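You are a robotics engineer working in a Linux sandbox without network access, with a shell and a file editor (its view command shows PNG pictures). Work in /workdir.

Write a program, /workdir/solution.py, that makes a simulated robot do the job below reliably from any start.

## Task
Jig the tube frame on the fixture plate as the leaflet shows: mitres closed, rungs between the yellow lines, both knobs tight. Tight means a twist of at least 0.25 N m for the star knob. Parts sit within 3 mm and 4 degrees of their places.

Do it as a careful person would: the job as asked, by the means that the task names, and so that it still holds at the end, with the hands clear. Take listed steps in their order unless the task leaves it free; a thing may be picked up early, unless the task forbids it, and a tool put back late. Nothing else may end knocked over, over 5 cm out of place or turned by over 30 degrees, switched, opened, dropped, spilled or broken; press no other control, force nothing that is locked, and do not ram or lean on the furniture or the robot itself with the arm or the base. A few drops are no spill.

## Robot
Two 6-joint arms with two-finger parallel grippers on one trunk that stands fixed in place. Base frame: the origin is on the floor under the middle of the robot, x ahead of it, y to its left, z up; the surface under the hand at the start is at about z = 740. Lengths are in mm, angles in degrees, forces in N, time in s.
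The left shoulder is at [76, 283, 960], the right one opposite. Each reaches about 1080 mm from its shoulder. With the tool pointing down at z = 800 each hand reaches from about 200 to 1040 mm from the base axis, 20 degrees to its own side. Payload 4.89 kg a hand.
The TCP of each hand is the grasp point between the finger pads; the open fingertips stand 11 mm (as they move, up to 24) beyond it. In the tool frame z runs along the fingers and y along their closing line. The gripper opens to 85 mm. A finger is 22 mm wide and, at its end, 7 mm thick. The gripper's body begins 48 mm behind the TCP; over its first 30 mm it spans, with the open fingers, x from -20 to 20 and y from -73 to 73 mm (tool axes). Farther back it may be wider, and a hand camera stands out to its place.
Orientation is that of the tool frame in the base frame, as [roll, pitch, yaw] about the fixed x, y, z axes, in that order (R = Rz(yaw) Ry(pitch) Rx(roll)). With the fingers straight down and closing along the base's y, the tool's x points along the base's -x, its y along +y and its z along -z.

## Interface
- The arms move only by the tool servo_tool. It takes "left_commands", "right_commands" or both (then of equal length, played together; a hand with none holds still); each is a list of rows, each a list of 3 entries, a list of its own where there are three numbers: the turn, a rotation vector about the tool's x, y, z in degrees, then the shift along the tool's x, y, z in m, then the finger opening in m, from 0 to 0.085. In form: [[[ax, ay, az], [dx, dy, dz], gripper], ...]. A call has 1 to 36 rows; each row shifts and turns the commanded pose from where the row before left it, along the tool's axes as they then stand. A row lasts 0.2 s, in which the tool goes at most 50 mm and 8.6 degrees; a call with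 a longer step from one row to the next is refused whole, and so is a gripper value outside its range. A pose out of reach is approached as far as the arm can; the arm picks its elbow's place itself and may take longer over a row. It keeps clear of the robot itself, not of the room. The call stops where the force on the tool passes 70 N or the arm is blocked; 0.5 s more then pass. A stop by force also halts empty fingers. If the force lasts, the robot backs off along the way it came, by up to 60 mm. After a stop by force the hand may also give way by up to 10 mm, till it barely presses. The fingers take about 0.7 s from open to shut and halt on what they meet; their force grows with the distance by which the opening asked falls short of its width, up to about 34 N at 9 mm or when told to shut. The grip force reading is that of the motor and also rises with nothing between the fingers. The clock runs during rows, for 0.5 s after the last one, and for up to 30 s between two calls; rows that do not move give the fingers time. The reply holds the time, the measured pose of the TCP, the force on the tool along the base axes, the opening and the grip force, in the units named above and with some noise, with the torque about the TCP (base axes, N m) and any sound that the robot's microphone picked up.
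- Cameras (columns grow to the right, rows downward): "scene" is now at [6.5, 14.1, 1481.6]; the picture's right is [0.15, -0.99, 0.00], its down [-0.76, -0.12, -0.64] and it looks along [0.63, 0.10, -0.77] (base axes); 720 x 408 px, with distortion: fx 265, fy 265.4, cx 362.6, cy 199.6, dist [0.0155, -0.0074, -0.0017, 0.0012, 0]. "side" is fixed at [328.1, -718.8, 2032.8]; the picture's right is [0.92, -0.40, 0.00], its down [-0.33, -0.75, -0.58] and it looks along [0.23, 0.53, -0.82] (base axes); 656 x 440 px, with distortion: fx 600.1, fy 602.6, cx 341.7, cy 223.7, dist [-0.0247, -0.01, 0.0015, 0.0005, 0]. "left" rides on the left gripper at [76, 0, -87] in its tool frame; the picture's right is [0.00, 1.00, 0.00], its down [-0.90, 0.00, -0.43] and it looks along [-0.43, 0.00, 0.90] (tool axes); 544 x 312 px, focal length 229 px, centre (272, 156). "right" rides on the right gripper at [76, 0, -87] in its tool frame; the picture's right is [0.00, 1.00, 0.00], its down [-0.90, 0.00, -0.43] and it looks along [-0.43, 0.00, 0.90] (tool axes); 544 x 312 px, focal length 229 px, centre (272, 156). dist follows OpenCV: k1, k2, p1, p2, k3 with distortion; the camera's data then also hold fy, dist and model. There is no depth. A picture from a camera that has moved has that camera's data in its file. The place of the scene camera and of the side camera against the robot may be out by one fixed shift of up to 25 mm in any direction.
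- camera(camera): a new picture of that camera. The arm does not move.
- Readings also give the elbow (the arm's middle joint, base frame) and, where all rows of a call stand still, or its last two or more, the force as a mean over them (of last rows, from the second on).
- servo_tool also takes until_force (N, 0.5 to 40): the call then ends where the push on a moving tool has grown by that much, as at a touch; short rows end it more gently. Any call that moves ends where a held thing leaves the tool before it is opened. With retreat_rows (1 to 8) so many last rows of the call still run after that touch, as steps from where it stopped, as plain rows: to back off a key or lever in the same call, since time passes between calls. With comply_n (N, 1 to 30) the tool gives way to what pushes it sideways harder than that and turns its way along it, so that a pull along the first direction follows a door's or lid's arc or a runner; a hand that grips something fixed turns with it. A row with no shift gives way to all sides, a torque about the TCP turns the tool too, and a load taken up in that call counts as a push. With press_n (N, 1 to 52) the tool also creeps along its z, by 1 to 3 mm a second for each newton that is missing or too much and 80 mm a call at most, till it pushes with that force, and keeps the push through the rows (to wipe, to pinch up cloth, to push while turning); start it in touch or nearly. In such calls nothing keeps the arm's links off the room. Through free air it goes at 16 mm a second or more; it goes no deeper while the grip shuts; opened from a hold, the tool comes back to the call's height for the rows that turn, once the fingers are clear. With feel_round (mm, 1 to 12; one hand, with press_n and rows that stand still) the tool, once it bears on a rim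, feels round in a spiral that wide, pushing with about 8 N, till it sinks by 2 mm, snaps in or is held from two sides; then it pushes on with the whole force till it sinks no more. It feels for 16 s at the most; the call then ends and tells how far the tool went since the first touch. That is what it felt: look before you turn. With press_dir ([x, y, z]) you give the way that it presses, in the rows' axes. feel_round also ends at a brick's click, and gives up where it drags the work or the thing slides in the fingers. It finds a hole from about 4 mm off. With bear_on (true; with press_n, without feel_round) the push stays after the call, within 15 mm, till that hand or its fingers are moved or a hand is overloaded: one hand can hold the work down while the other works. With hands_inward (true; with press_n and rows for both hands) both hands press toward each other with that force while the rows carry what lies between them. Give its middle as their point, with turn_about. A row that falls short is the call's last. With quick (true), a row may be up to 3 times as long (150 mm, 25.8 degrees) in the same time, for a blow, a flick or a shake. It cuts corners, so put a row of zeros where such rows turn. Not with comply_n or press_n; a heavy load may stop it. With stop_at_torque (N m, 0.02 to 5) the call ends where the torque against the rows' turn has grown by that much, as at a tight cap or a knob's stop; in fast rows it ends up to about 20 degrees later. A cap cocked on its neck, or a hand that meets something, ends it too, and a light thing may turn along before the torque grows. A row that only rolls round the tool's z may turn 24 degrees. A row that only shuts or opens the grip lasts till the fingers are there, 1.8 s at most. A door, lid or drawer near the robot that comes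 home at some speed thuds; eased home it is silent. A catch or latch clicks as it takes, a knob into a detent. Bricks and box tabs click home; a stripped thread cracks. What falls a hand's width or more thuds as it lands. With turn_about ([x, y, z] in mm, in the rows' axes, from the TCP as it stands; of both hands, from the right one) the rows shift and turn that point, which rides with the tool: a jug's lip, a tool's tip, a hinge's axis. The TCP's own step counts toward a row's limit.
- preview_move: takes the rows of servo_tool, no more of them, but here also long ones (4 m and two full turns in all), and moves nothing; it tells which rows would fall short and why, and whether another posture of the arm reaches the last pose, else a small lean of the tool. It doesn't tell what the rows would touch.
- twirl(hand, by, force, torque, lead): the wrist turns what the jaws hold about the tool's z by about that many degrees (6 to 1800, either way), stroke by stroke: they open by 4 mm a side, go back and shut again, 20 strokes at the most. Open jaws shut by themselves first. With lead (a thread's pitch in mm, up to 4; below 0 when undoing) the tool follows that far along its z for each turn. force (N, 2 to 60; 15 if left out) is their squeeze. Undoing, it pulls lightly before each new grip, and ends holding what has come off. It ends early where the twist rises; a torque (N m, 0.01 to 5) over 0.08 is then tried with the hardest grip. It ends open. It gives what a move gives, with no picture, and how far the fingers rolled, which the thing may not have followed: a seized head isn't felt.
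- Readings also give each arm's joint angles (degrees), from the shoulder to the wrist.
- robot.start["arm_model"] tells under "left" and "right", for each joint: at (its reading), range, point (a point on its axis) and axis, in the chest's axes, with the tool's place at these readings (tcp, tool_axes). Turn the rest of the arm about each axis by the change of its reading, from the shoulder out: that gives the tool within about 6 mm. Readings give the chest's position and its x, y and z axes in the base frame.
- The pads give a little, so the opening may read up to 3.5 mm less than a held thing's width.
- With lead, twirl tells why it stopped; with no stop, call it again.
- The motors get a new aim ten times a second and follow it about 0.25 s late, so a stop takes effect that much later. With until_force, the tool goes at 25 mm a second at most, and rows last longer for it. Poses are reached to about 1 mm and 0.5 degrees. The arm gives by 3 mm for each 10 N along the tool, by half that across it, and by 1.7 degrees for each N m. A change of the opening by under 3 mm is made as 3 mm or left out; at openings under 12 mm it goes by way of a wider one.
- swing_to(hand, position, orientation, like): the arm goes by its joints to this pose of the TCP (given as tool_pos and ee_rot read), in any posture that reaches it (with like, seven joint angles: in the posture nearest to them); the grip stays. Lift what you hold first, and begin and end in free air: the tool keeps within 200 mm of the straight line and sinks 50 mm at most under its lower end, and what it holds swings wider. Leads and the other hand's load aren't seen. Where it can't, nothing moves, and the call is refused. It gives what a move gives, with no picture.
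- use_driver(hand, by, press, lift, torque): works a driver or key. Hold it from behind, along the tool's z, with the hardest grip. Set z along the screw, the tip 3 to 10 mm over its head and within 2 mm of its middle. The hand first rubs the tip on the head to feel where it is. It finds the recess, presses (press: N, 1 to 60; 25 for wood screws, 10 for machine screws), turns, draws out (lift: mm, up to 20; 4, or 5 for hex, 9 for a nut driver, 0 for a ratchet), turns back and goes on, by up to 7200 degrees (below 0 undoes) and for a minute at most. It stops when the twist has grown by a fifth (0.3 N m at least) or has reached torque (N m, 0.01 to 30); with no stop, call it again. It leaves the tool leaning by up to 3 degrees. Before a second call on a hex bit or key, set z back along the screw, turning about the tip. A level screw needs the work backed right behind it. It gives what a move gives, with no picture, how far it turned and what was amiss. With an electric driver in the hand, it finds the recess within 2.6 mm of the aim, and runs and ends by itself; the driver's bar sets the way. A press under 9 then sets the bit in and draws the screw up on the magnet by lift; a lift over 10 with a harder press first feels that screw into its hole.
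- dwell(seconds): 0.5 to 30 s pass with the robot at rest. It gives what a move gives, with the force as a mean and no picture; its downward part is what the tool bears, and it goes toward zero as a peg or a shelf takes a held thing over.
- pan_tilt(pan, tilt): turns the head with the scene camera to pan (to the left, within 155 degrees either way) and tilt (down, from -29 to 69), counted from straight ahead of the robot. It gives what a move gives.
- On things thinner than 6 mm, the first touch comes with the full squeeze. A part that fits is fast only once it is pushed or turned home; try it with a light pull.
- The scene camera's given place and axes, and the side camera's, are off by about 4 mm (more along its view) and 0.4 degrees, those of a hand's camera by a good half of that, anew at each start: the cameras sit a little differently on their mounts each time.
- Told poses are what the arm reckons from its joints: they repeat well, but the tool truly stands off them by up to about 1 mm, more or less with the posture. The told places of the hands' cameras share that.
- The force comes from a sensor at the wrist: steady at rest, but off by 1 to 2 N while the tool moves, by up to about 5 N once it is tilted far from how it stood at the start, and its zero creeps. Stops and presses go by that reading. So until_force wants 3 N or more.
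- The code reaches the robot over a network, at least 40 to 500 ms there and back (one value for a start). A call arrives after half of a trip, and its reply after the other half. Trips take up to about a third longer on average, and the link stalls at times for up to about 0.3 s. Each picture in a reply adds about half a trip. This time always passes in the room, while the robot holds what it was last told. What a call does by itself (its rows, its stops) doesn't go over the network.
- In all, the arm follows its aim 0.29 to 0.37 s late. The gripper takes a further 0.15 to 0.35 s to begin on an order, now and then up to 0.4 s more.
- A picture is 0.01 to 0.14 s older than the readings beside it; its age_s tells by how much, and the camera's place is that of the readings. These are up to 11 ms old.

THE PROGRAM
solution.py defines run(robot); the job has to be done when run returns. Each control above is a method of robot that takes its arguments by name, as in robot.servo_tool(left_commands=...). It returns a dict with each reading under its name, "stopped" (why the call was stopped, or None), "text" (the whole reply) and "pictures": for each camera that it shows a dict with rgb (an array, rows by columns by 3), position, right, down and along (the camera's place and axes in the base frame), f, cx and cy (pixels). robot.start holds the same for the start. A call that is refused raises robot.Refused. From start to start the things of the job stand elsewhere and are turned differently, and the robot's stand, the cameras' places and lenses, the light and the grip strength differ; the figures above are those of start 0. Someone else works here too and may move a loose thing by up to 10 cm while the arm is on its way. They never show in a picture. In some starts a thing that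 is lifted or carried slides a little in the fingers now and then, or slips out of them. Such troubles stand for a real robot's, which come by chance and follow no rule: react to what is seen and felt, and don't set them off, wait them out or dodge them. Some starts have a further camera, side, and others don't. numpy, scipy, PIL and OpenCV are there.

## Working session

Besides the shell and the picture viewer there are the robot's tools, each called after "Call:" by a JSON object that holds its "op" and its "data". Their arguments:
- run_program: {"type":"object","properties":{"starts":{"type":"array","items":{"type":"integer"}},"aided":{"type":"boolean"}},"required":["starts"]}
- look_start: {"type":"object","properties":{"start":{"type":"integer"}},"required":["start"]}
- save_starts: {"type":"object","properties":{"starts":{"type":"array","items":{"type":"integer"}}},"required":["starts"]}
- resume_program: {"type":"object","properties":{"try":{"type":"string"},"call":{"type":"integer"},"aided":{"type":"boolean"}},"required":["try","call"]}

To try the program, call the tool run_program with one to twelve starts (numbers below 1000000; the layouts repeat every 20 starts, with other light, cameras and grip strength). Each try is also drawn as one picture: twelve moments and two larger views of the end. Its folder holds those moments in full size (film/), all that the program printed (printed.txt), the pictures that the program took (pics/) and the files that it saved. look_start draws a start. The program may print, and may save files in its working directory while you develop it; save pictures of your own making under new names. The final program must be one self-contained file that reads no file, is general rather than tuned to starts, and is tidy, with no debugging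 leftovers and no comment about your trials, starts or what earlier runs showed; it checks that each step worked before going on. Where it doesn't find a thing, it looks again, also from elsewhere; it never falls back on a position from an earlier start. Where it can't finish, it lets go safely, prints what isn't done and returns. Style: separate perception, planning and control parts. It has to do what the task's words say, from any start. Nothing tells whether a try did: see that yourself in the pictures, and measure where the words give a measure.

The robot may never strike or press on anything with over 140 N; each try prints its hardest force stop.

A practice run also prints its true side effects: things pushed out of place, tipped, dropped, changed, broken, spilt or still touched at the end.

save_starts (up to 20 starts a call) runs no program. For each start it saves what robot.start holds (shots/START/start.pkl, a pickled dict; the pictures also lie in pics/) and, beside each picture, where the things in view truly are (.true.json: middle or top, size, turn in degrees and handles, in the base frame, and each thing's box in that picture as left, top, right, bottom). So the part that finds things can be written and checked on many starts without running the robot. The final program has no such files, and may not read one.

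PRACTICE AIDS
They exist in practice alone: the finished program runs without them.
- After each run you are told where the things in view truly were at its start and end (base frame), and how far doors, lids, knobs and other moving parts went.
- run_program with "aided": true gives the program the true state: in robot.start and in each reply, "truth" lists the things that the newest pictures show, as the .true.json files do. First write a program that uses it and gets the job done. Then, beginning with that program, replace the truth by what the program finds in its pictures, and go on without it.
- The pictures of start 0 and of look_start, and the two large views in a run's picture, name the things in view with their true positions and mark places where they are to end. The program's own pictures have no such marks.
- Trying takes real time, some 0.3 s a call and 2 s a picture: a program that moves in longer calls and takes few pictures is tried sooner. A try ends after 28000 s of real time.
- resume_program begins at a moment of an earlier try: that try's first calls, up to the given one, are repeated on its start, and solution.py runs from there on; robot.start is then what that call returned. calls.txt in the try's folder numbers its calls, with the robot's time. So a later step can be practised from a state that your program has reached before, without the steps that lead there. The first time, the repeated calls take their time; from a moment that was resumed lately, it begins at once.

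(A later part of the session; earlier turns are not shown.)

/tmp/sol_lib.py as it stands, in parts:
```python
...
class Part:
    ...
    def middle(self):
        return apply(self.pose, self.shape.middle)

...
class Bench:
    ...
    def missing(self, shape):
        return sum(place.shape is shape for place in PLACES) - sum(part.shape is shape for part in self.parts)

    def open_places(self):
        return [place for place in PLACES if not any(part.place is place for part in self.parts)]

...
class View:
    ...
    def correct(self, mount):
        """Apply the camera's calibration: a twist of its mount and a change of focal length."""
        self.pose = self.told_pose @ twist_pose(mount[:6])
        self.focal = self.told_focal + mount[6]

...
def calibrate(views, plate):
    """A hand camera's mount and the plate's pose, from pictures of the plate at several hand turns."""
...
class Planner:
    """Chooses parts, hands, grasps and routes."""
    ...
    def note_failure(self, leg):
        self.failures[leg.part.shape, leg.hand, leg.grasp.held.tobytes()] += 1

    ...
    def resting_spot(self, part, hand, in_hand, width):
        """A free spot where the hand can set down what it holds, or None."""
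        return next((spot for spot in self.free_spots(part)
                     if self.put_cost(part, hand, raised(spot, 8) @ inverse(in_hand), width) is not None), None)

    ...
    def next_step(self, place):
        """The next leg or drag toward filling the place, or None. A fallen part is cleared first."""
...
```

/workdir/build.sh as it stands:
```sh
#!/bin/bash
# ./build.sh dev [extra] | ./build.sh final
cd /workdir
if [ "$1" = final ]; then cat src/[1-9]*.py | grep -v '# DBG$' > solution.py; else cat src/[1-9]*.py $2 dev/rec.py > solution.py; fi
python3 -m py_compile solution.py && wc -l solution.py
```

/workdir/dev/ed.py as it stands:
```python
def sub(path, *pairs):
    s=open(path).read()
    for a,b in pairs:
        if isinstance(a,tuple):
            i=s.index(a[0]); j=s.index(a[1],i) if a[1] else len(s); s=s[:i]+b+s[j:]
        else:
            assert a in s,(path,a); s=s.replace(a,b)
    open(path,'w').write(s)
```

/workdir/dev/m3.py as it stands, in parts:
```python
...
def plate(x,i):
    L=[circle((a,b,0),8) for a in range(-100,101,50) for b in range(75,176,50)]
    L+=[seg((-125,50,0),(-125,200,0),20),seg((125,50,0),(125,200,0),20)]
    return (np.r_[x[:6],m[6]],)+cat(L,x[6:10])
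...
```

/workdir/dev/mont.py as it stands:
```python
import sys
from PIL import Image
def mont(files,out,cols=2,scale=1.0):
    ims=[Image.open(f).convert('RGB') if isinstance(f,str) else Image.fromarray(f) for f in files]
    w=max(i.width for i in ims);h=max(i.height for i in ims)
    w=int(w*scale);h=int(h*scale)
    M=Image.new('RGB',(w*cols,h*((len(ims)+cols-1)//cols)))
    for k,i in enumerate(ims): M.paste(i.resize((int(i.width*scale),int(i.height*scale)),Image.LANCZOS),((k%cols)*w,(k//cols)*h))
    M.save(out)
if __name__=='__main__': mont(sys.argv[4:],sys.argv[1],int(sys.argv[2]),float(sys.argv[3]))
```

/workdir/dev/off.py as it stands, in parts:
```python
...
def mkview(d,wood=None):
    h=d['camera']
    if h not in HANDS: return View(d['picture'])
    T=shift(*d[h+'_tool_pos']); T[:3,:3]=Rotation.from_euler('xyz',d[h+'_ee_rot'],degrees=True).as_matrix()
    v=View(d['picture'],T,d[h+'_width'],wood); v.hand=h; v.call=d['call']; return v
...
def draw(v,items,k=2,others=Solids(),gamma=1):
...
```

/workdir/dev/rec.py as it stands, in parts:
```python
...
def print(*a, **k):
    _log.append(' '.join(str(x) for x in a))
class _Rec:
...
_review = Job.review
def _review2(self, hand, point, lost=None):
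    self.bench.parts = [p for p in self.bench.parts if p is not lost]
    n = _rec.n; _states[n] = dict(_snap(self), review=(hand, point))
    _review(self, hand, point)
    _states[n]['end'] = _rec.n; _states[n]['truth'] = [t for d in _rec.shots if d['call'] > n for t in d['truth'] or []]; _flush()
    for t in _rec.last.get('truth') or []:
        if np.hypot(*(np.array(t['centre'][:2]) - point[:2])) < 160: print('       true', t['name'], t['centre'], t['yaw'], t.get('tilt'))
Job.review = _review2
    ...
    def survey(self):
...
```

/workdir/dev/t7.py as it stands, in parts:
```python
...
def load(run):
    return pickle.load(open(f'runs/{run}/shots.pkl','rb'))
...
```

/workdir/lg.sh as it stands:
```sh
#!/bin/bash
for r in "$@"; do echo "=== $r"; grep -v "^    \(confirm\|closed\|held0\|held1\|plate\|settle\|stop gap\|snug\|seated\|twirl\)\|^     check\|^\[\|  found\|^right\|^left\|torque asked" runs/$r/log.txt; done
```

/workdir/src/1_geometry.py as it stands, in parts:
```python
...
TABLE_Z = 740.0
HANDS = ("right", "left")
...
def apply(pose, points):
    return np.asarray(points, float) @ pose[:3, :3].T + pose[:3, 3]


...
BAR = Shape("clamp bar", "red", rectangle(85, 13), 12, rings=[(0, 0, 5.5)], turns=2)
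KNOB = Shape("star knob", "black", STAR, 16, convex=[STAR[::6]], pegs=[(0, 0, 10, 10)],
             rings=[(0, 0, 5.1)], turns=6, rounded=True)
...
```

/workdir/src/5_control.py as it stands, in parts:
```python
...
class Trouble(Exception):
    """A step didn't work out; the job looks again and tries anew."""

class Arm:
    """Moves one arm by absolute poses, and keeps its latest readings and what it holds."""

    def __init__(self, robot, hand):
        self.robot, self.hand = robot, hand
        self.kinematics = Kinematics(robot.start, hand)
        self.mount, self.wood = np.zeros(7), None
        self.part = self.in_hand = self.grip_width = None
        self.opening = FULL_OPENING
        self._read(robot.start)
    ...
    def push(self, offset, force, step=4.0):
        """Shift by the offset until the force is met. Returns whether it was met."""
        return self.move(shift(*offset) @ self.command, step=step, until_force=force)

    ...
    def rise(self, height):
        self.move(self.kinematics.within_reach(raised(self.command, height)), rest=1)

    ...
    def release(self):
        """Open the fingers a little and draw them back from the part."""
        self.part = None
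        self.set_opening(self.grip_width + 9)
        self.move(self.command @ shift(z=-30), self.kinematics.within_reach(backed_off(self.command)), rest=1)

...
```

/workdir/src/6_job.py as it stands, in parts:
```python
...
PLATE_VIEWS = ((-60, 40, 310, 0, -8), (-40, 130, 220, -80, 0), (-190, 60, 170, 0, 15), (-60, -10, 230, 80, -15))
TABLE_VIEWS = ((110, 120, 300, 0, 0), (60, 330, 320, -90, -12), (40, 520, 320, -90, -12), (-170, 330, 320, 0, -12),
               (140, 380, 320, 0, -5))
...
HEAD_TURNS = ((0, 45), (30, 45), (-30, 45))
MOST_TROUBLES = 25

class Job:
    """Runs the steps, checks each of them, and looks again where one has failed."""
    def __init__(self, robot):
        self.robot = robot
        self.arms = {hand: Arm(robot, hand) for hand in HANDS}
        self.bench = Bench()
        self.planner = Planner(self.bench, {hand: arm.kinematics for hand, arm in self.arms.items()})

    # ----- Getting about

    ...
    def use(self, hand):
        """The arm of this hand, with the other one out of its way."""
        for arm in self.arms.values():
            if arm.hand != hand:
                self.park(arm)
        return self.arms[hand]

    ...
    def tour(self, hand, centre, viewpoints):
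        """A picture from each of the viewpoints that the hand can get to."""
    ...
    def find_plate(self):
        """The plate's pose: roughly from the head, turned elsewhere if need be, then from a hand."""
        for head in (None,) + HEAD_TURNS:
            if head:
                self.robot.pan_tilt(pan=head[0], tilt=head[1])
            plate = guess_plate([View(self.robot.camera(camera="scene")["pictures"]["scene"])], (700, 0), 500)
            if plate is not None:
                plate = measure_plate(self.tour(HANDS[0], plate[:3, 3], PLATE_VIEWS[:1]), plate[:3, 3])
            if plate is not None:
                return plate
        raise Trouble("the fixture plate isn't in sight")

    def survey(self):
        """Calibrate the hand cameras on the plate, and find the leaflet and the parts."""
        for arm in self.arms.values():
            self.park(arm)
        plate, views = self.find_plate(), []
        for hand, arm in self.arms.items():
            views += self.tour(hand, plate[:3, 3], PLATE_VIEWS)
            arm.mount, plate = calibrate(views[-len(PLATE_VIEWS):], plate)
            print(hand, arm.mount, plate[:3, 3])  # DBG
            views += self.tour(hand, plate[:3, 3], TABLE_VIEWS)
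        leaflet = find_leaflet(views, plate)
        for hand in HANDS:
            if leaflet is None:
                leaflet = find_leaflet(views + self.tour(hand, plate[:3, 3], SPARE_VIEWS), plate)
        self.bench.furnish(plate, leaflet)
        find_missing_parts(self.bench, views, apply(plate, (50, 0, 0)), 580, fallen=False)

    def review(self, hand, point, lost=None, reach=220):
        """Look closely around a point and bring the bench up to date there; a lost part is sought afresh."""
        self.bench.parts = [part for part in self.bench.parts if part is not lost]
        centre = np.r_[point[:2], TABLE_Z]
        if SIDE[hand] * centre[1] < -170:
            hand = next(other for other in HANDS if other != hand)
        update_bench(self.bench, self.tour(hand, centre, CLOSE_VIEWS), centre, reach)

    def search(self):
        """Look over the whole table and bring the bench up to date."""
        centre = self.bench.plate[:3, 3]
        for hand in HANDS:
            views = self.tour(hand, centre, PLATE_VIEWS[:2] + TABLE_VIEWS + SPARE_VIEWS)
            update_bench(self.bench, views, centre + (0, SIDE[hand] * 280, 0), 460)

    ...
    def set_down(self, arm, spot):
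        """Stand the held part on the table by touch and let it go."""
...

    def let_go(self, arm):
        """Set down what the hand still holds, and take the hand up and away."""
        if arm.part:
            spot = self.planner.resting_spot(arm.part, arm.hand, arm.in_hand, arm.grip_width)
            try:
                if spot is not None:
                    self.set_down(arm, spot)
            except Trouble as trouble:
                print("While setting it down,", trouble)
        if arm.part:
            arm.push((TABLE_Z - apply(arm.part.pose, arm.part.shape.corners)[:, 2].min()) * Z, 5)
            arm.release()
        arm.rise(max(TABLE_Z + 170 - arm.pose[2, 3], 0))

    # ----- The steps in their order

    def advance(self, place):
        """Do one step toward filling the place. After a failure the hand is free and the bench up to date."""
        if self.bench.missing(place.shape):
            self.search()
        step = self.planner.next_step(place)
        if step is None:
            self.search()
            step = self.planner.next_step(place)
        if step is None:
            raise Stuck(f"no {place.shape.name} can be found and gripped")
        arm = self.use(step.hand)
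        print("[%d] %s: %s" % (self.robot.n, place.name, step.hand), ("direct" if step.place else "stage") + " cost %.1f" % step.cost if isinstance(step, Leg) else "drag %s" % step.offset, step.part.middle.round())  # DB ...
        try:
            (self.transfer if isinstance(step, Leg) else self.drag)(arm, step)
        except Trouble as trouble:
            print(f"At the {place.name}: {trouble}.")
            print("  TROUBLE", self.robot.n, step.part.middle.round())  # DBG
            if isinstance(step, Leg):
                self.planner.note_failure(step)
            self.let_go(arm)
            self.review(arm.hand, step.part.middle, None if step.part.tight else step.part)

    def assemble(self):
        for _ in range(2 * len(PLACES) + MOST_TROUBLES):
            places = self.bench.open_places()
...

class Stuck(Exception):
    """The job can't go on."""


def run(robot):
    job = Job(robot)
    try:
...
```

```bash
cd /workdir && cat > /tmp/e3.py <<'E'
import sys; sys.path.insert(0,'dev')
from ed import sub
sub('src/5_control.py',
('''class Arm:
''','''class Stuck(Exception):
    """The job can't go on."""


class Arm:
'''))
sub('src/6_job.py',
('MOST_TROUBLES = 25','MOST_STEPS = 70'),
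('''        self.planner = Planner(self.bench, {hand: arm.kinematics for hand, arm in self.arms.items()})
''','''        self.planner = Planner(self.bench, {hand: arm.kinematics for hand, arm in self.arms.items()})
        self.step, self.frame_checked = None, False
'''),
('''        raise Trouble("the fixture plate isn't in sight")''','''        raise Stuck("the fixture plate isn't in sight")'''),
('''            views += self.tour(hand, plate[:3, 3], PLATE_VIEWS)
            arm.mount, plate = calibrate(views[-len(PLATE_VIEWS):], plate)
            print(hand, arm.mount, plate[:3, 3])  # DBG
            views += self.tour(hand, plate[:3, 3], TABLE_VIEWS)
''','''            close = self.tour(hand, plate[:3, 3], PLATE_VIEWS)
            if len(close) < 3:
                raise Trouble("there are too few views of the plate")
            arm.mount, plate = calibrate(close, plate)
            print(hand, arm.mount, plate[:3, 3])  # DBG
            views += close + self.tour(hand, plate[:3, 3], TABLE_VIEWS)
'''),
(('    def let_go(self, arm):',None),'''    def let_go(self, arm):
        """Set down what the hand still holds, and take the hand up and away."""
        try:
            spot = arm.part and self.planner.resting_spot(arm.part, arm.hand, arm.in_hand, arm.grip_width)
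            if spot is not None:
                self.set_down(arm, spot)
        except Trouble as trouble:
            print(f"While setting it down: {trouble}.")
        if arm.part:
            arm.push((TABLE_Z - apply(arm.part.pose, arm.part.shape.corners)[:, 2].min()) * Z, 5)
            arm.release()
        if arm.pose[2, 3] < TABLE_Z + 160:
            arm.rise(TABLE_Z + 170 - arm.pose[2, 3])

    # ----- The steps in their order

    def recover(self):
        """After a step that has failed: free the hand, and look where the part was last known to be."""
        arm, part = self.arms[self.step.hand], self.step.part
        self.let_go(arm)
        self.review(arm.hand, part.middle, None if part.tight else part)
        self.step = None

    def advance(self, place):
        """Do one step toward filling the place."""
        if self.bench.missing(place.shape):
            self.search()
        step = self.planner.next_step(place)
        if step is None:
            self.search()
            step = self.planner.next_step(place)
        if step is None:
            raise Stuck(f"no {place.shape.name} can be found and gripped")
        arm, self.step = self.use(step.hand), step
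        print("[%d] %s: %s" % (self.robot.n, place.name, step.hand), ("direct" if step.place else "stage") + " cost %.1f" % step.cost if isinstance(step, Leg) else "drag %s" % step.offset, step.part.middle.round())  # DBG
        (self.transfer if isinstance(step, Leg) else self.drag)(arm, step)
        self.step = None

    def work(self):
        """Fill the places in the leaflet's order. The frame is checked as a whole before it is clamped."""
        for _ in range(MOST_STEPS):
            try:
                if self.bench.plate is None:
                    self.survey()
                if self.step:
                    self.recover()
                places = self.bench.open_places()
                if not places:
                    return
                if places[0].shape is BAR and not self.frame_checked:
                    self.review(HANDS[1], self.bench.plate[:3, 3], reach=180)
                    self.frame_checked = True
                else:
                    self.frame_checked = places[0].shape in (BAR, KNOB)
                    self.advance(places[0])
            except (Trouble, self.robot.Refused) as trouble:
                print(f"Looking again, as {trouble}.")
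                print("  TROUBLE", self.robot.n, self.step and (self.step.part.shape.name, self.step.part.middle.round()))  # DBG
                if isinstance(self.step, Leg):
                    self.planner.note_failure(self.step)

    def withdraw(self):
        """Leave both hands empty and clear of the table."""
        for arm, action in product(self.arms.values(), (self.let_go, self.park)):
            try:
                action(arm)
            except (Trouble, self.robot.Refused) as trouble:
                print(f"While withdrawing: {trouble}.")


def run(robot):
    job = Job(robot)
    try:
        job.work()
    except Stuck as reason:
        print(f"Stopped, as {reason}.")
    job.withdraw()
    undone = [place.name for place in job.bench.open_places()]
    print("Not done: " + ", ".join(undone) if undone else "The frame is jigged and both knobs are tight.")
'''))
sub('dev/rec.py',
('def _review2(self, hand, point, lost=None):','def _review2(self, hand, point, lost=None, reach=220):'),
('    _review(self, hand, point)\n','    _review(self, hand, point, None, reach)\n'),
("        if np.hypot(*(np.array(t['centre'][:2]) - point[:2])) < 160: print","        if lost and t['name'].split()[-1] == lost.shape.name.split()[-1] and np.hypot(*(np.array(t['centre'][:2]) - point[:2])) < 200: print"))
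E
python3 /tmp/e3.py; ./build.sh dev
```

```text
1850 solution.py
```

Call:
{"op": "run_program", "data": {"starts": [4,12,13,14,16,17], "aided": true}}

```text
start 4: the program ran to its end; ended at 1290 s after 488 calls; force stops 0; side effects: none; picture: runs/015_start4/film.png
truly, at the start (base frame, mm): corner stop middle [712.0, -504.0, 756.0], turned 161.0 degrees; corner stop middle [607.0, -468.0, 756.0], turned -85.0 degrees; corner stop middle [469.0, -349.0, 756.0], turned -117.0 degrees; corner stop middle [440.0, -481.0, 756.0], turned 13.0 degrees; long mitred tube middle [767.0, 149.0, 752.0], turned 6.0 degrees; short mitred tube middle [640.0, 264.0, 752.0], turned 0.0 degrees; square-cut rung middle [851.0, 274.0, 752.0], turned 5.0 degrees; red clamp bar middle [854.0, 4.0, 746.0], turned -84.0 degrees; long mitred tube middle [795.0, 217.0, 752.0], turned -2.0 degrees; short mitred tube middle [622.0, 349.0, 752.0], turned 21.0 degrees; square-cut rung middle [889.0, 336.0, 752.0], turned 8.0 degrees; red clamp bar middle [844.0, -197.0, 746.0], turned -87.0 degrees; star knob middle [715.0, -327.0, 753.0], turned -115.0 degrees; star knob middle [841.0, -472.0, 753.0], turned 81.0 degrees
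truly, at the end (base frame, mm): corner stop middle [600.0, -250.0, 766.0], turned 180.0 degrees; corner stop middle [750.0, -250.0, 766.0], turned -90.0 degrees; corner stop middle [600.0, 50.0, 766.0], turned 90.0 degrees; corner stop middle [750.0, 50.0, 766.0], turned 0.0 degrees; long mitred tube middle [751.0, -100.0, 774.0], turned 90.0 degrees; short mitred tube middle [675.0, -249.0, 774.0], turned 0.0 degrees; square-cut rung middle [676.0, -150.0, 774.0], turned 0.0 degrees; red clamp bar middle [675.0, -1.0, 793.0], turned 0.0 degrees; long mitred tube middle [599.0, -99.0, 774.0], turned -90.0 degrees; short mitred tube middle [675.0, 50.0, 774.0], turned 179.0 degrees; square-cut rung middle [676.0, -50.0, 774.0], turned 0.0 degrees; red clamp bar middle [675.0, -199.0, 793.0], turned 180.0 degrees; star knob middle [675.0, -200.0, 812.0], turned 158.0 degrees; star knob middle [697.0, 27.0, 795.0], turned -20.0 degrees

start 12: the program ran to its end; ended at 1051 s after 317 calls; force stops 0; side effects: none; picture: runs/015_start12/film.png
truly, at the start (base frame, mm): corner stop middle [517.0, -178.0, 756.0], turned 160.0 degrees; corner stop middle [513.0, -431.0, 756.0], turned 175.0 degrees; corner stop middle [634.0, -310.0, 756.0], turned -4.0 degrees; corner stop middle [632.0, -431.0, 756.0], turned 12.0 degrees; long mitred tube middle [750.0, 211.0, 752.0], turned 1.0 degrees; short mitred tube middle [663.0, 316.0, 752.0], turned -9.0 degrees; square-cut rung middle [896.0, 307.0, 752.0], turned 0.0 degrees; red clamp bar middle [917.0, 11.0, 746.0], turned -91.0 degrees; long mitred tube middle [770.0, 262.0, 752.0], turned 0.0 degrees; short mitred tube middle [630.0, 381.0, 752.0], turned -2.0 degrees; square-cut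 rung middle [896.0, 405.0, 752.0], turned 30.0 degrees; red clamp bar middle [903.0, -195.0, 746.0], turned -99.0 degrees; star knob middle [745.0, -394.0, 753.0], turned 39.0 degrees; star knob middle [1017.0, -410.0, 753.0], turned -19.0 degrees
truly, at the end (base frame, mm): corner stop middle [800.0, -200.0, 766.0], turned -90.0 degrees; corner stop middle [800.0, 101.0, 766.0], turned 0.0 degrees; corner stop middle [650.0, 100.0, 766.0], turned 90.0 degrees; corner stop middle [650.0, -200.0, 766.0], turned -180.0 degrees; long mitred tube middle [801.0, -50.0, 774.0], turned 90.0 degrees; short mitred tube middle [725.0, -199.0, 774.0], turned 0.0 degrees; square-cut rung middle [725.0, 0.0, 774.0], turned 0.0 degrees; red clamp bar middle [724.0, 51.0, 793.0], turned 0.0 degrees; long mitred tube middle [649.0, -49.0, 774.0], turned -90.0 degrees; short mitred tube middle [724.0, 100.0, 774.0], turned 180.0 degrees; square-cut rung middle [726.0, -100.0, 774.0], turned 0.0 degrees; red clamp bar middle [725.0, -150.0, 793.0], turned -180.0 degrees; star knob middle [725.0, -150.0, 812.0], turned -33.0 degrees; star knob middle [725.0, 50.0, 812.0], turned -94.0 degrees

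start 13: the program ran to its end; ended at 921 s after 289 calls; force stops 0; side effects: none; picture: runs/015_start13/film.png
truly, at the start (base frame, mm): corner stop middle [526.0, -317.0, 756.0], turned 67.0 degrees; corner stop middle [597.0, -468.0, 756.0], turned -108.0 degrees; corner stop middle [669.0, -279.0, 756.0], turned -105.0 degrees; corner stop middle [924.0, -365.0, 756.0], turned 43.0 degrees; long mitred tube middle [732.0, 251.0, 752.0], turned 0.0 degrees; short mitred tube middle [579.0, 362.0, 752.0], turned 1.0 degrees; square-cut rung middle [758.0, 351.0, 752.0], turned -10.0 degrees; red clamp bar middle [873.0, 84.0, 746.0], turned -97.0 degrees; long mitred tube middle [748.0, 297.0, 752.0], turned 0.0 degrees; short mitred tube middle [619.0, 412.0, 752.0], turned 1.0 degrees; square-cut rung middle [919.0, 421.0, 752.0], turned -34.0 degrees; red clamp bar middle [877.0, -163.0, 746.0], turned 96.0 degrees; star knob middle [762.0, -287.0, 753.0], turned -99.0 degrees; star knob middle [748.0, -402.0, 753.0], turned 155.0 degrees
truly, at the end (base frame, mm): corner stop middle [600.0, 150.0, 766.0], turned 90.0 degrees; corner stop middle [750.0, -150.0, 766.0], turned -90.0 degrees; corner stop middle [600.0, -150.0, 766.0], turned -180.0 degrees; corner stop middle [750.0, 150.0, 766.0], turned 0.0 degrees; long mitred tube middle [751.0, 1.0, 774.0], turned 90.0 degrees; short mitred tube middle [674.0, 149.0, 774.0], turned 180.0 degrees; square-cut rung middle [675.0, -50.0, 774.0], turned 0.0 degrees; red clamp bar middle [675.0, 99.0, 793.0], turned 0.0 degrees; long mitred tube middle [599.0, 0.0, 774.0], turned -90.0 degrees; short mitred tube middle [675.0, -148.0, 774.0], turned 0.0 degrees; square-cut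 rung middle [675.0, 50.0, 774.0], turned -180.0 degrees; red clamp bar middle [676.0, -100.0, 793.0], turned 0.0 degrees; star knob middle [675.0, 100.0, 812.0], turned -159.0 degrees; star knob middle [675.0, -100.0, 812.0], turned 88.0 degrees

start 14: the program ran to its end; ended at 1010 s after 298 calls; force stops 0; side effects: none; picture: runs/015_start14/film.png
truly, at the start (base frame, mm): corner stop middle [858.0, -392.0, 756.0], turned -10.0 degrees; corner stop middle [532.0, -363.0, 756.0], turned -44.0 degrees; corner stop middle [910.0, -248.0, 756.0], turned 160.0 degrees; corner stop middle [679.0, -359.0, 756.0], turned -86.0 degrees; long mitred tube middle [724.0, 361.0, 752.0], turned 1.0 degrees; short mitred tube middle [624.0, 474.0, 752.0], turned 1.0 degrees; square-cut rung middle [823.0, 464.0, 752.0], turned -3.0 degrees; red clamp bar middle [851.0, 242.0, 746.0], turned -106.0 degrees; long mitred tube middle [649.0, 412.0, 752.0], turned -2.0 degrees; short mitred tube middle [583.0, 555.0, 752.0], turned -7.0 degrees; square-cut rung middle [842.0, 531.0, 752.0], turned 13.0 degrees; red clamp bar middle [842.0, -13.0, 746.0], turned -80.0 degrees; star knob middle [746.0, -203.0, 753.0], turned 10.0 degrees; star knob middle [777.0, -308.0, 753.0], turned -83.0 degrees
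truly, at the end (base frame, mm): corner stop middle [750.0, 250.0, 766.0], turned 0.0 degrees; corner stop middle [750.0, -50.0, 766.0], turned -90.0 degrees; corner stop middle [600.0, 250.0, 766.0], turned 90.0 degrees; corner stop middle [600.0, -50.0, 766.0], turned -180.0 degrees; long mitred tube middle [751.0, 100.0, 774.0], turned 90.0 degrees; short mitred tube middle [675.0, -49.0, 774.0], turned 0.0 degrees; square-cut rung middle [675.0, 50.0, 774.0], turned 0.0 degrees; red clamp bar middle [676.0, 0.0, 793.0], turned -180.0 degrees; long mitred tube middle [599.0, 101.0, 774.0], turned -90.0 degrees; short mitred tube middle [675.0, 250.0, 774.0], turned -180.0 degrees; square-cut rung middle [674.0, 149.0, 774.0], turned 0.0 degrees; red clamp bar middle [675.0, 200.0, 793.0], turned 180.0 degrees; star knob middle [675.0, 0.0, 812.0], turned -33.0 degrees; star knob middle [675.0, 200.0, 812.0], turned -159.0 degrees

start 16: the program ran to its end; ended at 1156 s after 402 calls; force stops 0; side effects: none; picture: runs/015_start16/film.png
truly, at the start (base frame, mm): corner stop middle [552.0, -338.0, 756.0], turned -112.0 degrees; corner stop middle [671.0, -382.0, 756.0], turned -121.0 degrees; corner stop middle [809.0, -258.0, 756.0], turned -114.0 degrees; corner stop middle [819.0, -429.0, 756.0], turned 127.0 degrees; long mitred tube middle [808.0, 245.0, 752.0], turned 6.0 degrees; short mitred tube middle [705.0, 368.0, 752.0], turned 3.0 degrees; square-cut rung middle [946.0, 374.0, 752.0], turned -5.0 degrees; red clamp bar middle [952.0, 89.0, 746.0], turned -98.0 degrees; long mitred tube middle [803.0, 308.0, 752.0], turned -1.0 degrees; short mitred tube middle [685.0, 428.0, 752.0], turned 2.0 degrees; square-cut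 rung middle [888.0, 440.0, 752.0], turned 1.0 degrees; red clamp bar middle [948.0, -120.0, 746.0], turned -82.0 degrees; star knob middle [951.0, -268.0, 753.0], turned 15.0 degrees; star knob middle [1051.0, -268.0, 753.0], turned 71.0 degrees
truly, at the end (base frame, mm): corner stop middle [850.0, -150.0, 766.0], turned -90.0 degrees; corner stop middle [700.0, -150.0, 766.0], turned -180.0 degrees; corner stop middle [850.0, 150.0, 766.0], turned 0.0 degrees; corner stop middle [700.0, 150.0, 766.0], turned 90.0 degrees; long mitred tube middle [699.0, 0.0, 774.0], turned -90.0 degrees; short mitred tube middle [775.0, 149.0, 774.0], turned -180.0 degrees; square-cut rung middle [775.0, 50.0, 774.0], turned 0.0 degrees; red clamp bar middle [775.0, 100.0, 793.0], turned 180.0 degrees; long mitred tube middle [851.0, 0.0, 774.0], turned 90.0 degrees; short mitred tube middle [775.0, -149.0, 774.0], turned 0.0 degrees; square-cut rung middle [775.0, -51.0, 774.0], turned 0.0 degrees; red clamp bar middle [775.0, -100.0, 793.0], turned -180.0 degrees; star knob middle [775.0, -100.0, 812.0], turned -42.0 degrees; star knob middle [775.0, 100.0, 812.0], turned 18.0 degrees

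start 17: the program ran to its end; ended at 897 s after 286 calls; force stops 0; side effects: none; picture: runs/015_start17/film.png
truly, at the start (base frame, mm): corner stop middle [716.0, -478.0, 756.0], turned -71.0 degrees; corner stop middle [531.0, -339.0, 756.0], turned -145.0 degrees; corner stop middle [685.0, -295.0, 756.0], turned -51.0 degrees; corner stop middle [974.0, -329.0, 756.0], turned -155.0 degrees; long mitred tube middle [733.0, 242.0, 752.0], turned -4.0 degrees; short mitred tube middle [604.0, 370.0, 752.0], turned -6.0 degrees; square-cut rung middle [845.0, 360.0, 752.0], turned -3.0 degrees; red clamp bar middle [842.0, 106.0, 746.0], turned -104.0 degrees; long mitred tube middle [684.0, 311.0, 752.0], turned 1.0 degrees; short mitred tube middle [626.0, 431.0, 752.0], turned 4.0 degrees; square-cut rung middle [852.0, 440.0, 752.0], turned -31.0 degrees; red clamp bar middle [844.0, -105.0, 746.0], turned -71.0 degrees; star knob middle [801.0, -266.0, 753.0], turned -113.0 degrees; star knob middle [865.0, -368.0, 753.0], turned -86.0 degrees
truly, at the end (base frame, mm): corner stop middle [750.0, -150.0, 766.0], turned -90.0 degrees; corner stop middle [600.0, -150.0, 766.0], turned -180.0 degrees; corner stop middle [600.0, 150.0, 766.0], turned 90.0 degrees; corner stop middle [750.0, 150.0, 766.0], turned 0.0 degrees; long mitred tube middle [751.0, -1.0, 774.0], turned 90.0 degrees; short mitred tube middle [676.0, 148.0, 774.0], turned -180.0 degrees; square-cut rung middle [675.0, -50.0, 774.0], turned 0.0 degrees; red clamp bar middle [675.0, -100.0, 793.0], turned 0.0 degrees; long mitred tube middle [599.0, 0.0, 774.0], turned -90.0 degrees; short mitred tube middle [674.0, -149.0, 774.0], turned 0.0 degrees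; square-cut rung middle [676.0, 49.0, 774.0], turned 0.0 degrees; red clamp bar middle [675.0, 99.0, 793.0], turned 180.0 degrees; star knob middle [675.0, -100.0, 812.0], turned -156.0 degrees; star knob middle [675.0, 100.0, 812.0], turned -162.0 degrees
```

```bash
cd /workdir && ./lg.sh 015_start4 015_start12 015_start13 015_start14 015_start16 015_start17 | cut -c1-200
```

```text
=== 015_start4
    short [ 5.08 -1.35  3.    0.2  -0.1  -0.5 ]
    short [ 5.08 -1.35  2.9   0.2  -0.1  -0.5 ]
Looking again, as the arm has fallen short.
  TROUBLE 144 None
   [307] servo_tool stopped: stopped in row 8 (right hand): the held thing left the tool; the commanded pose is now the measured one
Looking again, as the star knob has left the fingers.
  TROUBLE 307 ('star knob', array([ 770., -358.,  787.]))
       true star knob [715.0, -327.0, 753.0] -115.0 0
       true star knob [805.0, -414.0, 753.0] 67.0 0
   [341] servo_tool stopped: stopped in row 5 (right hand): the held thing left the tool; the commanded pose is now the measured one
Looking again, as the star knob has left the fingers.
  TROUBLE 341 ('star knob', array([ 784., -351.,  789.]))
       true star knob [675.0, -200.0, 812.0] 158.0 0
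       true star knob [800.0, -407.0, 753.0] 73.0 0
Looking again, as the star knob has shifted in the fingers.
  TROUBLE 358 ('star knob', array([675.,   0., 832.]))
       true star knob [460.0, 0.0, 753.0] 69.0 0
   [385] twirl stopped: the grip shut on nothing
Looking again, as it needs a closer look.
  TROUBLE 387 ('star knob', array([675.,  -0., 811.]))
       true star knob [675.0, -200.0, 812.0] 158.0 0
       true star knob [697.0, 27.0, 795.0] -20.0 141
  fallen star knob [ 629.7 -222.9  780.1] tilt 37.6 s0.62 w1.00 n133
    short [0.36 1.65 6.5  0.1  0.6  0.1 ]
    short [0.36 1.65 6.6  0.1  0.6  0.1 ]
On the way to a viewpoint: the arm has fallen short.
Stopped, as no star knob can be found and gripped.
Not done: left star knob
rss 356 cpu 217
=== 015_start12
The frame is jigged and both knobs are tight.
rss 364 cpu 42
=== 015_start13
    short [ 4.14  0.94  5.34 -0.3  -0.6   0.2 ]
    short [ 4.24  0.94  5.34 -0.3  -0.6   0.2 ]
Looking again, as the arm has fallen short.
  TROUBLE 237 None
The frame is jigged and both knobs are tight.
rss 363 cpu 39
=== 015_start14
    again gap -0.2 [ 0.27  0.28 -0.18  0.04 -0.09  0.08] [-6.5 -0.2  3.7] [-0.05  0.04  0.01]
The frame is jigged and both knobs are tight.
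rss 361 cpu 39
=== 015_start16
   [66] servo_tool stopped: stopped in row 8 (right hand): the held thing left the tool; the commanded pose is now the measured one
Looking again, as the corner stop has left the fingers.
  TROUBLE 66 ('corner stop', array([ 658., -269.,  782.]))
       true corner stop [614.0, -294.0, 756.0] -106.0 0
       true corner stop [700.0, -150.0, 766.0] 180.0 0
       true corner stop [809.0, -258.0, 756.0] -114.0 0
Looking again, as the short tube needs a new grip.
  TROUBLE 215 ('short tube', array([741., 152., 822.]))
       true long mitred tube [699.0, 0.0, 774.0] -90.0 0
       true short mitred tube [562.0, 3.0, 752.0] -120.0 0
   [319] servo_tool stopped: stopped in row 5 (left hand): the held thing left the tool; the commanded pose is now the measured one
Looking again, as the clamp bar has left the fingers.
  TROUBLE 319 ('clamp bar', array([900.,  78., 819.]))
       true red clamp bar [967.0, 79.0, 746.0] -96.0 180
The frame is jigged and both knobs are tight.
rss 359 cpu 52
=== 015_start17
The frame is jigged and both knobs are tight.
rss 366 cpu 39
```

```bash
cd /workdir && sed -n '/^\[34[0-9]\]/,$p' runs/015_start4/log.txt | grep -v "     check" | cut -c1-220 | head -60; python3 dev/t7.py 015_start4 387 | tail -26
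```

```text
       try [699.  28. 788.] tilt 24 gap -8.0 s0.53 w0.83 n193
       try [700.  31. 784.] tilt 24 gap -8.7 s0.59 w1.00 n169
       try [700.  31. 784.] tilt 26 gap -8.9 s0.55 w1.00 n170
       try [691.  28. 791.] tilt 70 gap -7.8 s0.46 w0.75 n161
       try [697.  35. 784.] tilt 43 gap -9.3 s0.59 w0.70 n193
       try [698.  38. 787.] tilt 57 gap -9.6 s0.51 w0.82 n175
       try [698.  36. 784.] tilt 49 gap -9.1 s0.47 w1.00 n186
       try [694.  30. 788.] tilt 45 gap -9.6 s0.39 w0.58 n164
       try [697.  27. 789.] tilt 33 gap -5.8 s0.50 w0.80 n176
       try [691.  29. 791.] tilt 69 gap -7.0 s0.49 w1.00 n160
       try [702.  33. 782.] tilt 22 gap -9.2 s0.31 w0.44 n175
       try [693.  29. 788.] tilt 78 gap -11.8 s0.50 w1.00 n126
       try [693.  30. 788.] tilt 79 gap -9.5 s0.34 w0.83 n125
       try [693.  30. 788.] tilt 78 gap -11.3 s0.51 w1.00 n123
       try [693.  29. 788.] tilt 78 gap -11.7 s0.46 w1.00 n124
       try [697.  33. 787.] tilt 38 gap -6.5 s0.71 w1.00 n174
       try [701.  36. 784.] tilt 66 gap -10.5 s0.55 w0.88 n168
       try [697.  33. 788.] tilt 39 gap -7.0 s0.71 w1.00 n173
       try [689.  33. 787.] tilt 36 gap -9.0 s0.34 w0.44 n193
       try [695.  29. 790.] tilt 51 gap -6.2 s0.49 w0.78 n159
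       try [698.  34. 787.] tilt 43 gap -7.8 s0.68 w1.00 n180
       try [695.  37. 780.] tilt 57 gap -11.3 s0.47 w0.83 n156
       try [700.  32. 785.] tilt 61 gap -9.5 s0.41 w0.75 n179
       try [697.  33. 787.] tilt 39 gap -6.1 s0.72 w1.00 n174
015_start4 387 star knob None true {(697.0, 27.0, 795.0, 141)} 4s
```

View /workdir/pics/a.png

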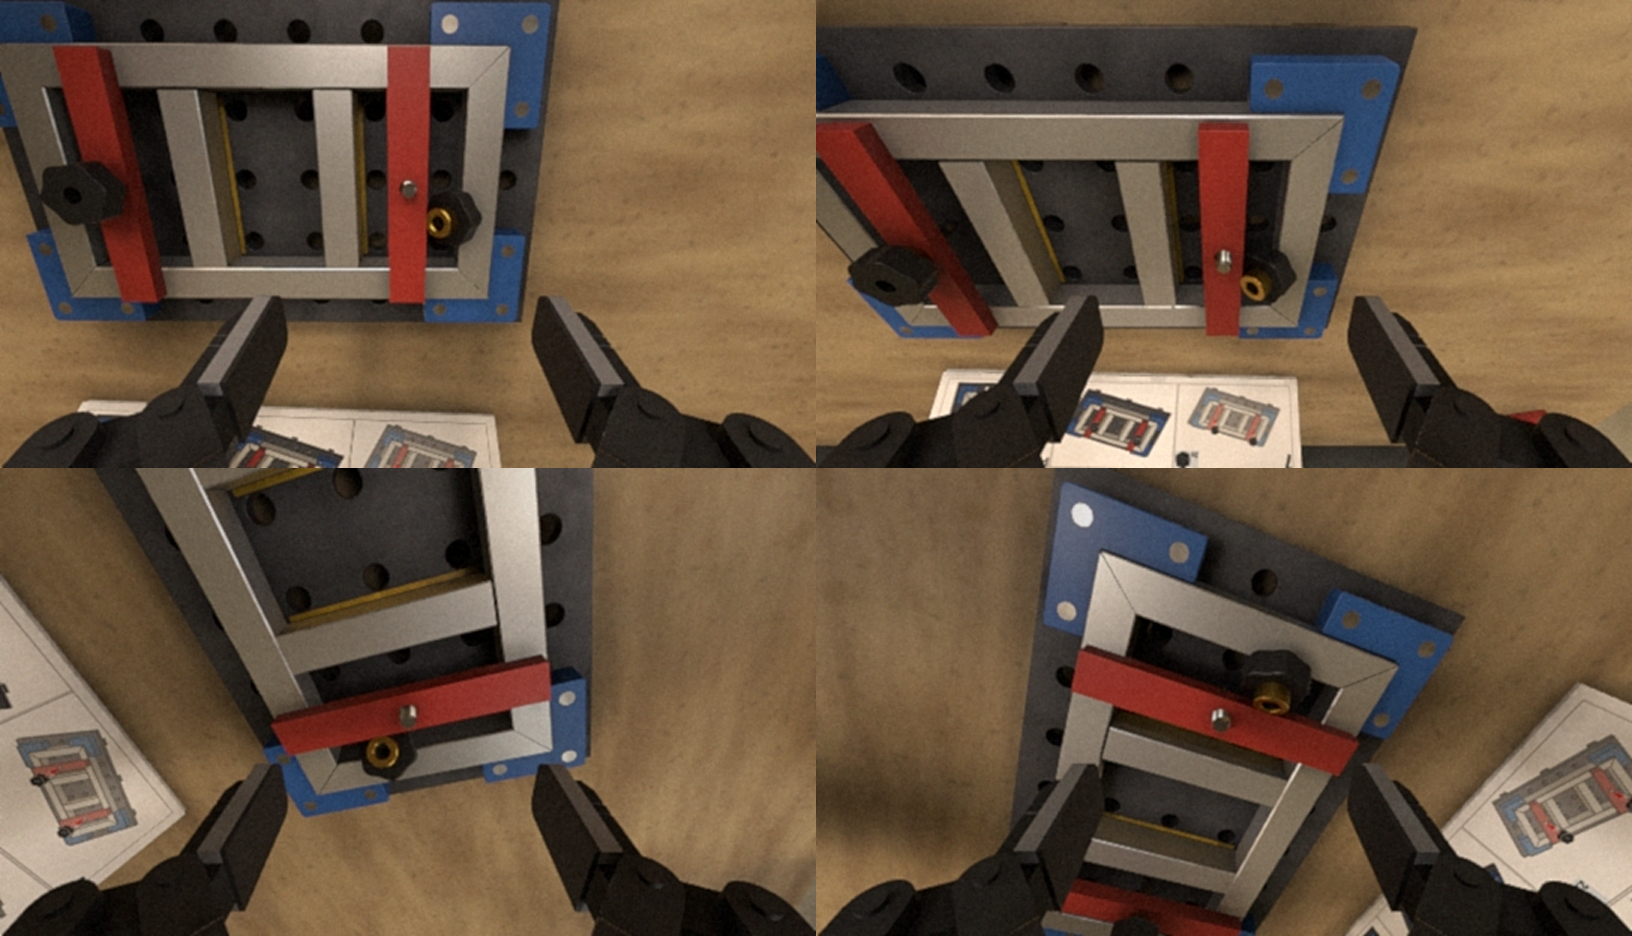

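```bash
cd /workdir && grep -n "star knob:" runs/015_start4/log.txt; awk '/^\[3[0-9][0-9]\] .*star knob/{f=1} f' runs/015_start4/log.txt | grep -v "     check" | cut -c1-200 | head -70; grep -h -B2 "twirl \[" runs/015_start1[2-7]/log.txt | grep "stop gap" | cut -c1-120
```

```text
145:[300] right star knob: right direct cost 0.0 [ 841. -473.  753.]
156:[316] right star knob: right direct cost 0.0 [ 714. -328.  753.]
169:[334] left star knob: right direct cost 0.0 [ 805. -415.  753.]
180:[350] left star knob: right direct cost 0.0 [ 800. -408.  753.]
190:[371] left star knob: right direct cost 0.0 [459.   0. 753.]
[300] right star knob: right direct cost 0.0 [ 841. -473.  753.]
    confirm [-0.16 -0.56 -0.16] s1.00 w1.00 n55
    closed w39.2 [ 0.5 -0.4  1.9] [ 0.03  0.07 -0.01] [-0.76 -0.73 -0.21 -0.   -0.1  -0.21]
    held0 [ 0.88 -0.55 -0.4  -0.05  0.23 -0.02] s0.76 w1.00 n54
   [307] servo_tool stopped: stopped in row 8 (right hand): the held thing left the tool; the commanded pose is now the measured one
Looking again, as the star knob has left the fingers.
  TROUBLE 307 ('star knob', array([ 770., -358.,  787.]))
  found star knob [(array([ 805., -415.]), 1.0), (array([ 714., -328.]), 0.94)]
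       true star knob [715.0, -327.0, 753.0] -115.0 0
       true star knob [805.0, -414.0, 753.0] 67.0 0
[316] right star knob: right direct cost 0.0 [ 714. -328.  753.]
    confirm [ 0.05 -0.23  0.5 ] s1.00 w1.00 n47
    closed w39.2 [ 0.1 -0.1 -0.6] [ 0.   -0.01 -0.02] [-0.49  0.94  0.01  0.1   0.3   0.01]
    held0 [ 0.56 -0.42 -0.53 -0.05 -0.14  0.05] s0.80 w1.00 n52
    held1 [ 0.45 -0.89 -0.51 -0.09 -0.05  0.02] s0.96 w1.00 n52 w39.2 [ 0.3 -0.4 -0.3] [ 0.06  0.03 -0.04]
    plate [-0.31 -0.9   1.05  0.01 -0.01  0.04] s0.97 w1.00 n295
    settle [ 0.12 -0.65  0.49] [-0.23 -0.05  0.08]
    stop gap 10.0 [ 0.18  0.26 10.01  0.26 -0.17 -0.08] [ 0.4 -0.4  0.2] [ 0.02  0.11 -0.01]
    twirl [ 674.5 -200.7  839.6] : 1010.0 strokes: 7
    twirl [ 674.8 -200.5  836.3] : 900.0 strokes: 6
   [332] twirl stopped: the twist at the wrist rose to the torque asked for
    twirl [ 675.3 -200.6  835.6] : 386.0 strokes: 5 stopped: the twist at the wrist rose to the torque asked for
    seated [ -0.1   -0.37 -21.32] s0.80 w1.00 n50
[334] left star knob: right direct cost 0.0 [ 805. -415.  753.]
    confirm [-0.14 -0.1  -0.4 ] s1.00 w1.00 n47
    closed w39.2 [-0.2 -0.6  0.3] [ 0.07 -0.01 -0.03] [-0.37 -0.15  0.31  0.    0.2  -0.2 ]
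    held0 [ 0.24 -0.35 -0.67  0.05 -0.15 -0.03] s0.97 w1.00 n52
   [341] servo_tool stopped: stopped in row 5 (right hand): the held thing left the tool; the commanded pose is now the measured one
Looking again, as the star knob has left the fingers.
  TROUBLE 341 ('star knob', array([ 784., -351.,  789.]))
  found star knob [(array([ 800., -408.]), 1.0)]
       true star knob [675.0, -200.0, 812.0] 158.0 0
       true star knob [800.0, -407.0, 753.0] 73.0 0
[350] left star knob: right direct cost 0.0 [ 800. -408.  753.]
    confirm [-0.11  0.02 -0.71] s0.97 w1.00 n54
    closed w39.2 [-0.6 -0.9 -0.2] [ 0.11 -0.1  -0.03] [ 0.21 -1.05 -0.4   0.   -0.1   0.09]
    held0 [ 0.21 -0.36 -0.5  -0.09  0.25 -0.01] s0.83 w1.00 n54
    held1 [-0.1  -0.24 -0.27 -0.01 -0.28 -0.06] s0.47 w1.00 n54 w38.9 [ 0.  -0.6 -0.6] [ 0.08 -0.01 -0.03]
Looking again, as the star knob has shifted in the fingers.
  TROUBLE 358 ('star knob', array([675.,   0., 832.]))
  found star knob [(array([459.,   0.]), 1.0)]
       true star knob [460.0, 0.0, 753.0] 69.0 0
[371] left star knob: right direct cost 0.0 [459.   0. 753.]
    confirm [ 0.48 -0.98  0.21] s1.00 w1.00 n46
    closed w39.2 [-0.5 -0.5  0. ] [ 0.09 -0.09 -0.04] [-0.21 -0.04  0.09  0.1   0.1   0.03]
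    held0 [ 0.17 -0.53 -0.64 -0.01  0.06 -0.01] s0.91 w1.00 n52
    held1 [ 0.64 -0.74  4.98  0.    0.85 -0.  ] s1.00 w1.00 n54 w39.2 [-0.1 -0.6 -0.4] [ 0.09 -0.02 -0.02]
    plate [ 0.01 -1.2   1.32 -0.04 -0.01  0.01] s0.97 w1.00 n304
    settle [-1.22 -0.96 -0.39] [-0.86  0.16 -0.27]
    stop gap 11.6 [ 1.08  1.24 11.58  0.81 -0.25  0.28] [-0.1 -0.6  0.1] [ 0.07 -0.02 -0.03]
   [385] twirl stopped: the grip shut on nothing
    twirl [675.4  -0.8 847.1] : 100.0 strokes: 2 stopped: the grip shut on nothing
    seated [-1.71 -4.79  0.05] s0.30 w0.40 n51
Looking again, as it needs a closer look.
  TROUBLE 387 ('star knob', array([675.,  -0., 811.]))
  found star knob []
       true star knob [675.0, -200.0, 812.0] 158.0 0
       true star knob [697.0, 27.0, 795.0] -20.0 141
  found star knob []
  found star knob []
  found star knob [(array([ 721., -174.]), 0.64)]
  fallen star knob [ 629.7 -222.9  780.1] tilt 37.6 s0.62 w1.00 n133
    short [0.36 1.65 6.5  0.1  0.6  0.1 ]
    short [0.36 1.65 6.6  0.1  0.6  0.1 ]
On the way to a viewpoint: the arm has fallen short.
  found star knob [(array([719., -23.]), 0.8)]
Stopped, as no star knob can be found and gripped.
Not done: left star knob
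rss 356 cpu 217
    stop gap 8.9 [ 0.04 -0.15  8.95 -0.16 -0.01 -0.02] [0.6 0.6 0.8] [-0.06  0.08  0.  ]
    stop gap 9.7 [-0.02  0.31  9.72  0.27 -0.19  0.13] [0.9 0.2 1.4] [0.04 0.11 0.04]
    stop gap 9.1 [ 0.3  -0.29  9.09 -0.08  0.05 -0.16] [-0.3 -0.3  0.4] [-0.05 -0.11  0.03]
    stop gap 9.2 [ 0.23 -0.08  9.18  0.15 -0.08  0.23] [-0.6  0.3  0.4] [-0.13 -0.03  0.02]
    stop gap 9.3 [-0.15 -0.33  9.3   0.1   0.23  0.17] [-0.3  0.3  0.7] [-0.13 -0.04 -0.03]
    stop gap 8.9 [ 0.05 -0.12  8.95  0.12 -0.1  -0.09] [0.3 0.4 0.4] [-0.08 -0.05 -0.03]
    stop gap 9.3 [ 0.15 -0.02  9.33 -0.05 -0.18  0.08] [ 0.5  0.9 -0.1] [-0.15  0.03  0.03]
    stop gap 9.6 [ 0.07 -0.11  9.57  0.14 -0.18  0.  ] [0.9 0.2 0.6] [-0.03  0.1   0.  ]
    stop gap 9.1 [-0.26 -0.17  9.1  -0.11 -0.03 -0.02] [ 0.3 -0.5  0.8] [0.04 0.09 0.  ]
    stop gap 8.6 [ 0.32  0.05  8.61  0.27  0.09 -0.25] [ 0.7 -0.4  0.7] [0.06 0.05 0.02]
```

```bash
cd /workdir && cat dev/show.py; python3 dev/show.py 015_start4 3 356 358 379 | tail -3; grep -h "^    settle" runs/01[45]_*/log.txt | tr -d '[]' | awk '{d=sqrt($2*$2+$3*$3); r=sqrt($5*$5+$6*$6+$7*$7); print d, r}' | sort -n | awk '{a[NR]=$0} END{print a[int(NR*.5)]; print a[int(NR*.75)]; print a[int(NR*.9)]; print a[int(NR*.97)]; print a[NR]; print NR}'
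```

```text
from off import *
# show.py run call call ... -> pics/a.png
run=sys.argv[1]; D=pickle.load(open(f'runs/{run}/shots.pkl','rb'))
calls=[int(c) for c in sys.argv[3:]]
if not calls: print([(d['call'],d['camera'][0]) for d in D['shots']]); sys.exit()
k=float(sys.argv[2]); ims=[]
for c in calls:
    d=min(D['shots'],key=lambda d:abs(d['call']-c)); v=mkview(d)
    if 'mount' in d: v.correct(d['mount'])
    items=[({s.name:s for s in list(PART_SHAPES)+[PLATE]}[n],p) for n,p in d.get('fits',[])]
    im=draw(v,items,k); cv2.putText(im,str(d['call']),(5,20),0,.7,(255,255,0),2); ims.append(im)
mont(ims,'pics/a.png',max(1,min(len(ims),int(1700/(544*k)))))
0.414005 0.361248
0.537587 0.330151
0.744648 0.286007
0.862844 0.298831
1.55242 0.915478
133
```

```bash
cd /workdir && python3 - <<'E'
import sys; sys.path.insert(0,'dev')
from off import *
D=pickle.load(open('runs/015_start4/shots.pkl','rb')); ims=[]
for d in D['shots']:
    if 350<d['call']<382 and d[d['camera']+'_width']<45:
        v=mkview(d); v.correct(d['mount']); ps=[p for n,p in d['fits'] if n=='star knob']
        for items in ([],[(KNOB,ps[0])]):
            im=draw(v,items,4,gamma=.6)[4*180:4*312,4*205:4*340].copy(); cv2.putText(im,str(d['call']),(5,20),0,.7,(255,255,0),2); ims.append(im)
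mont(ims[::2]+ims[1::2],'pics/a.png',len(ims)//2)
E
```

```text
(no output)
```

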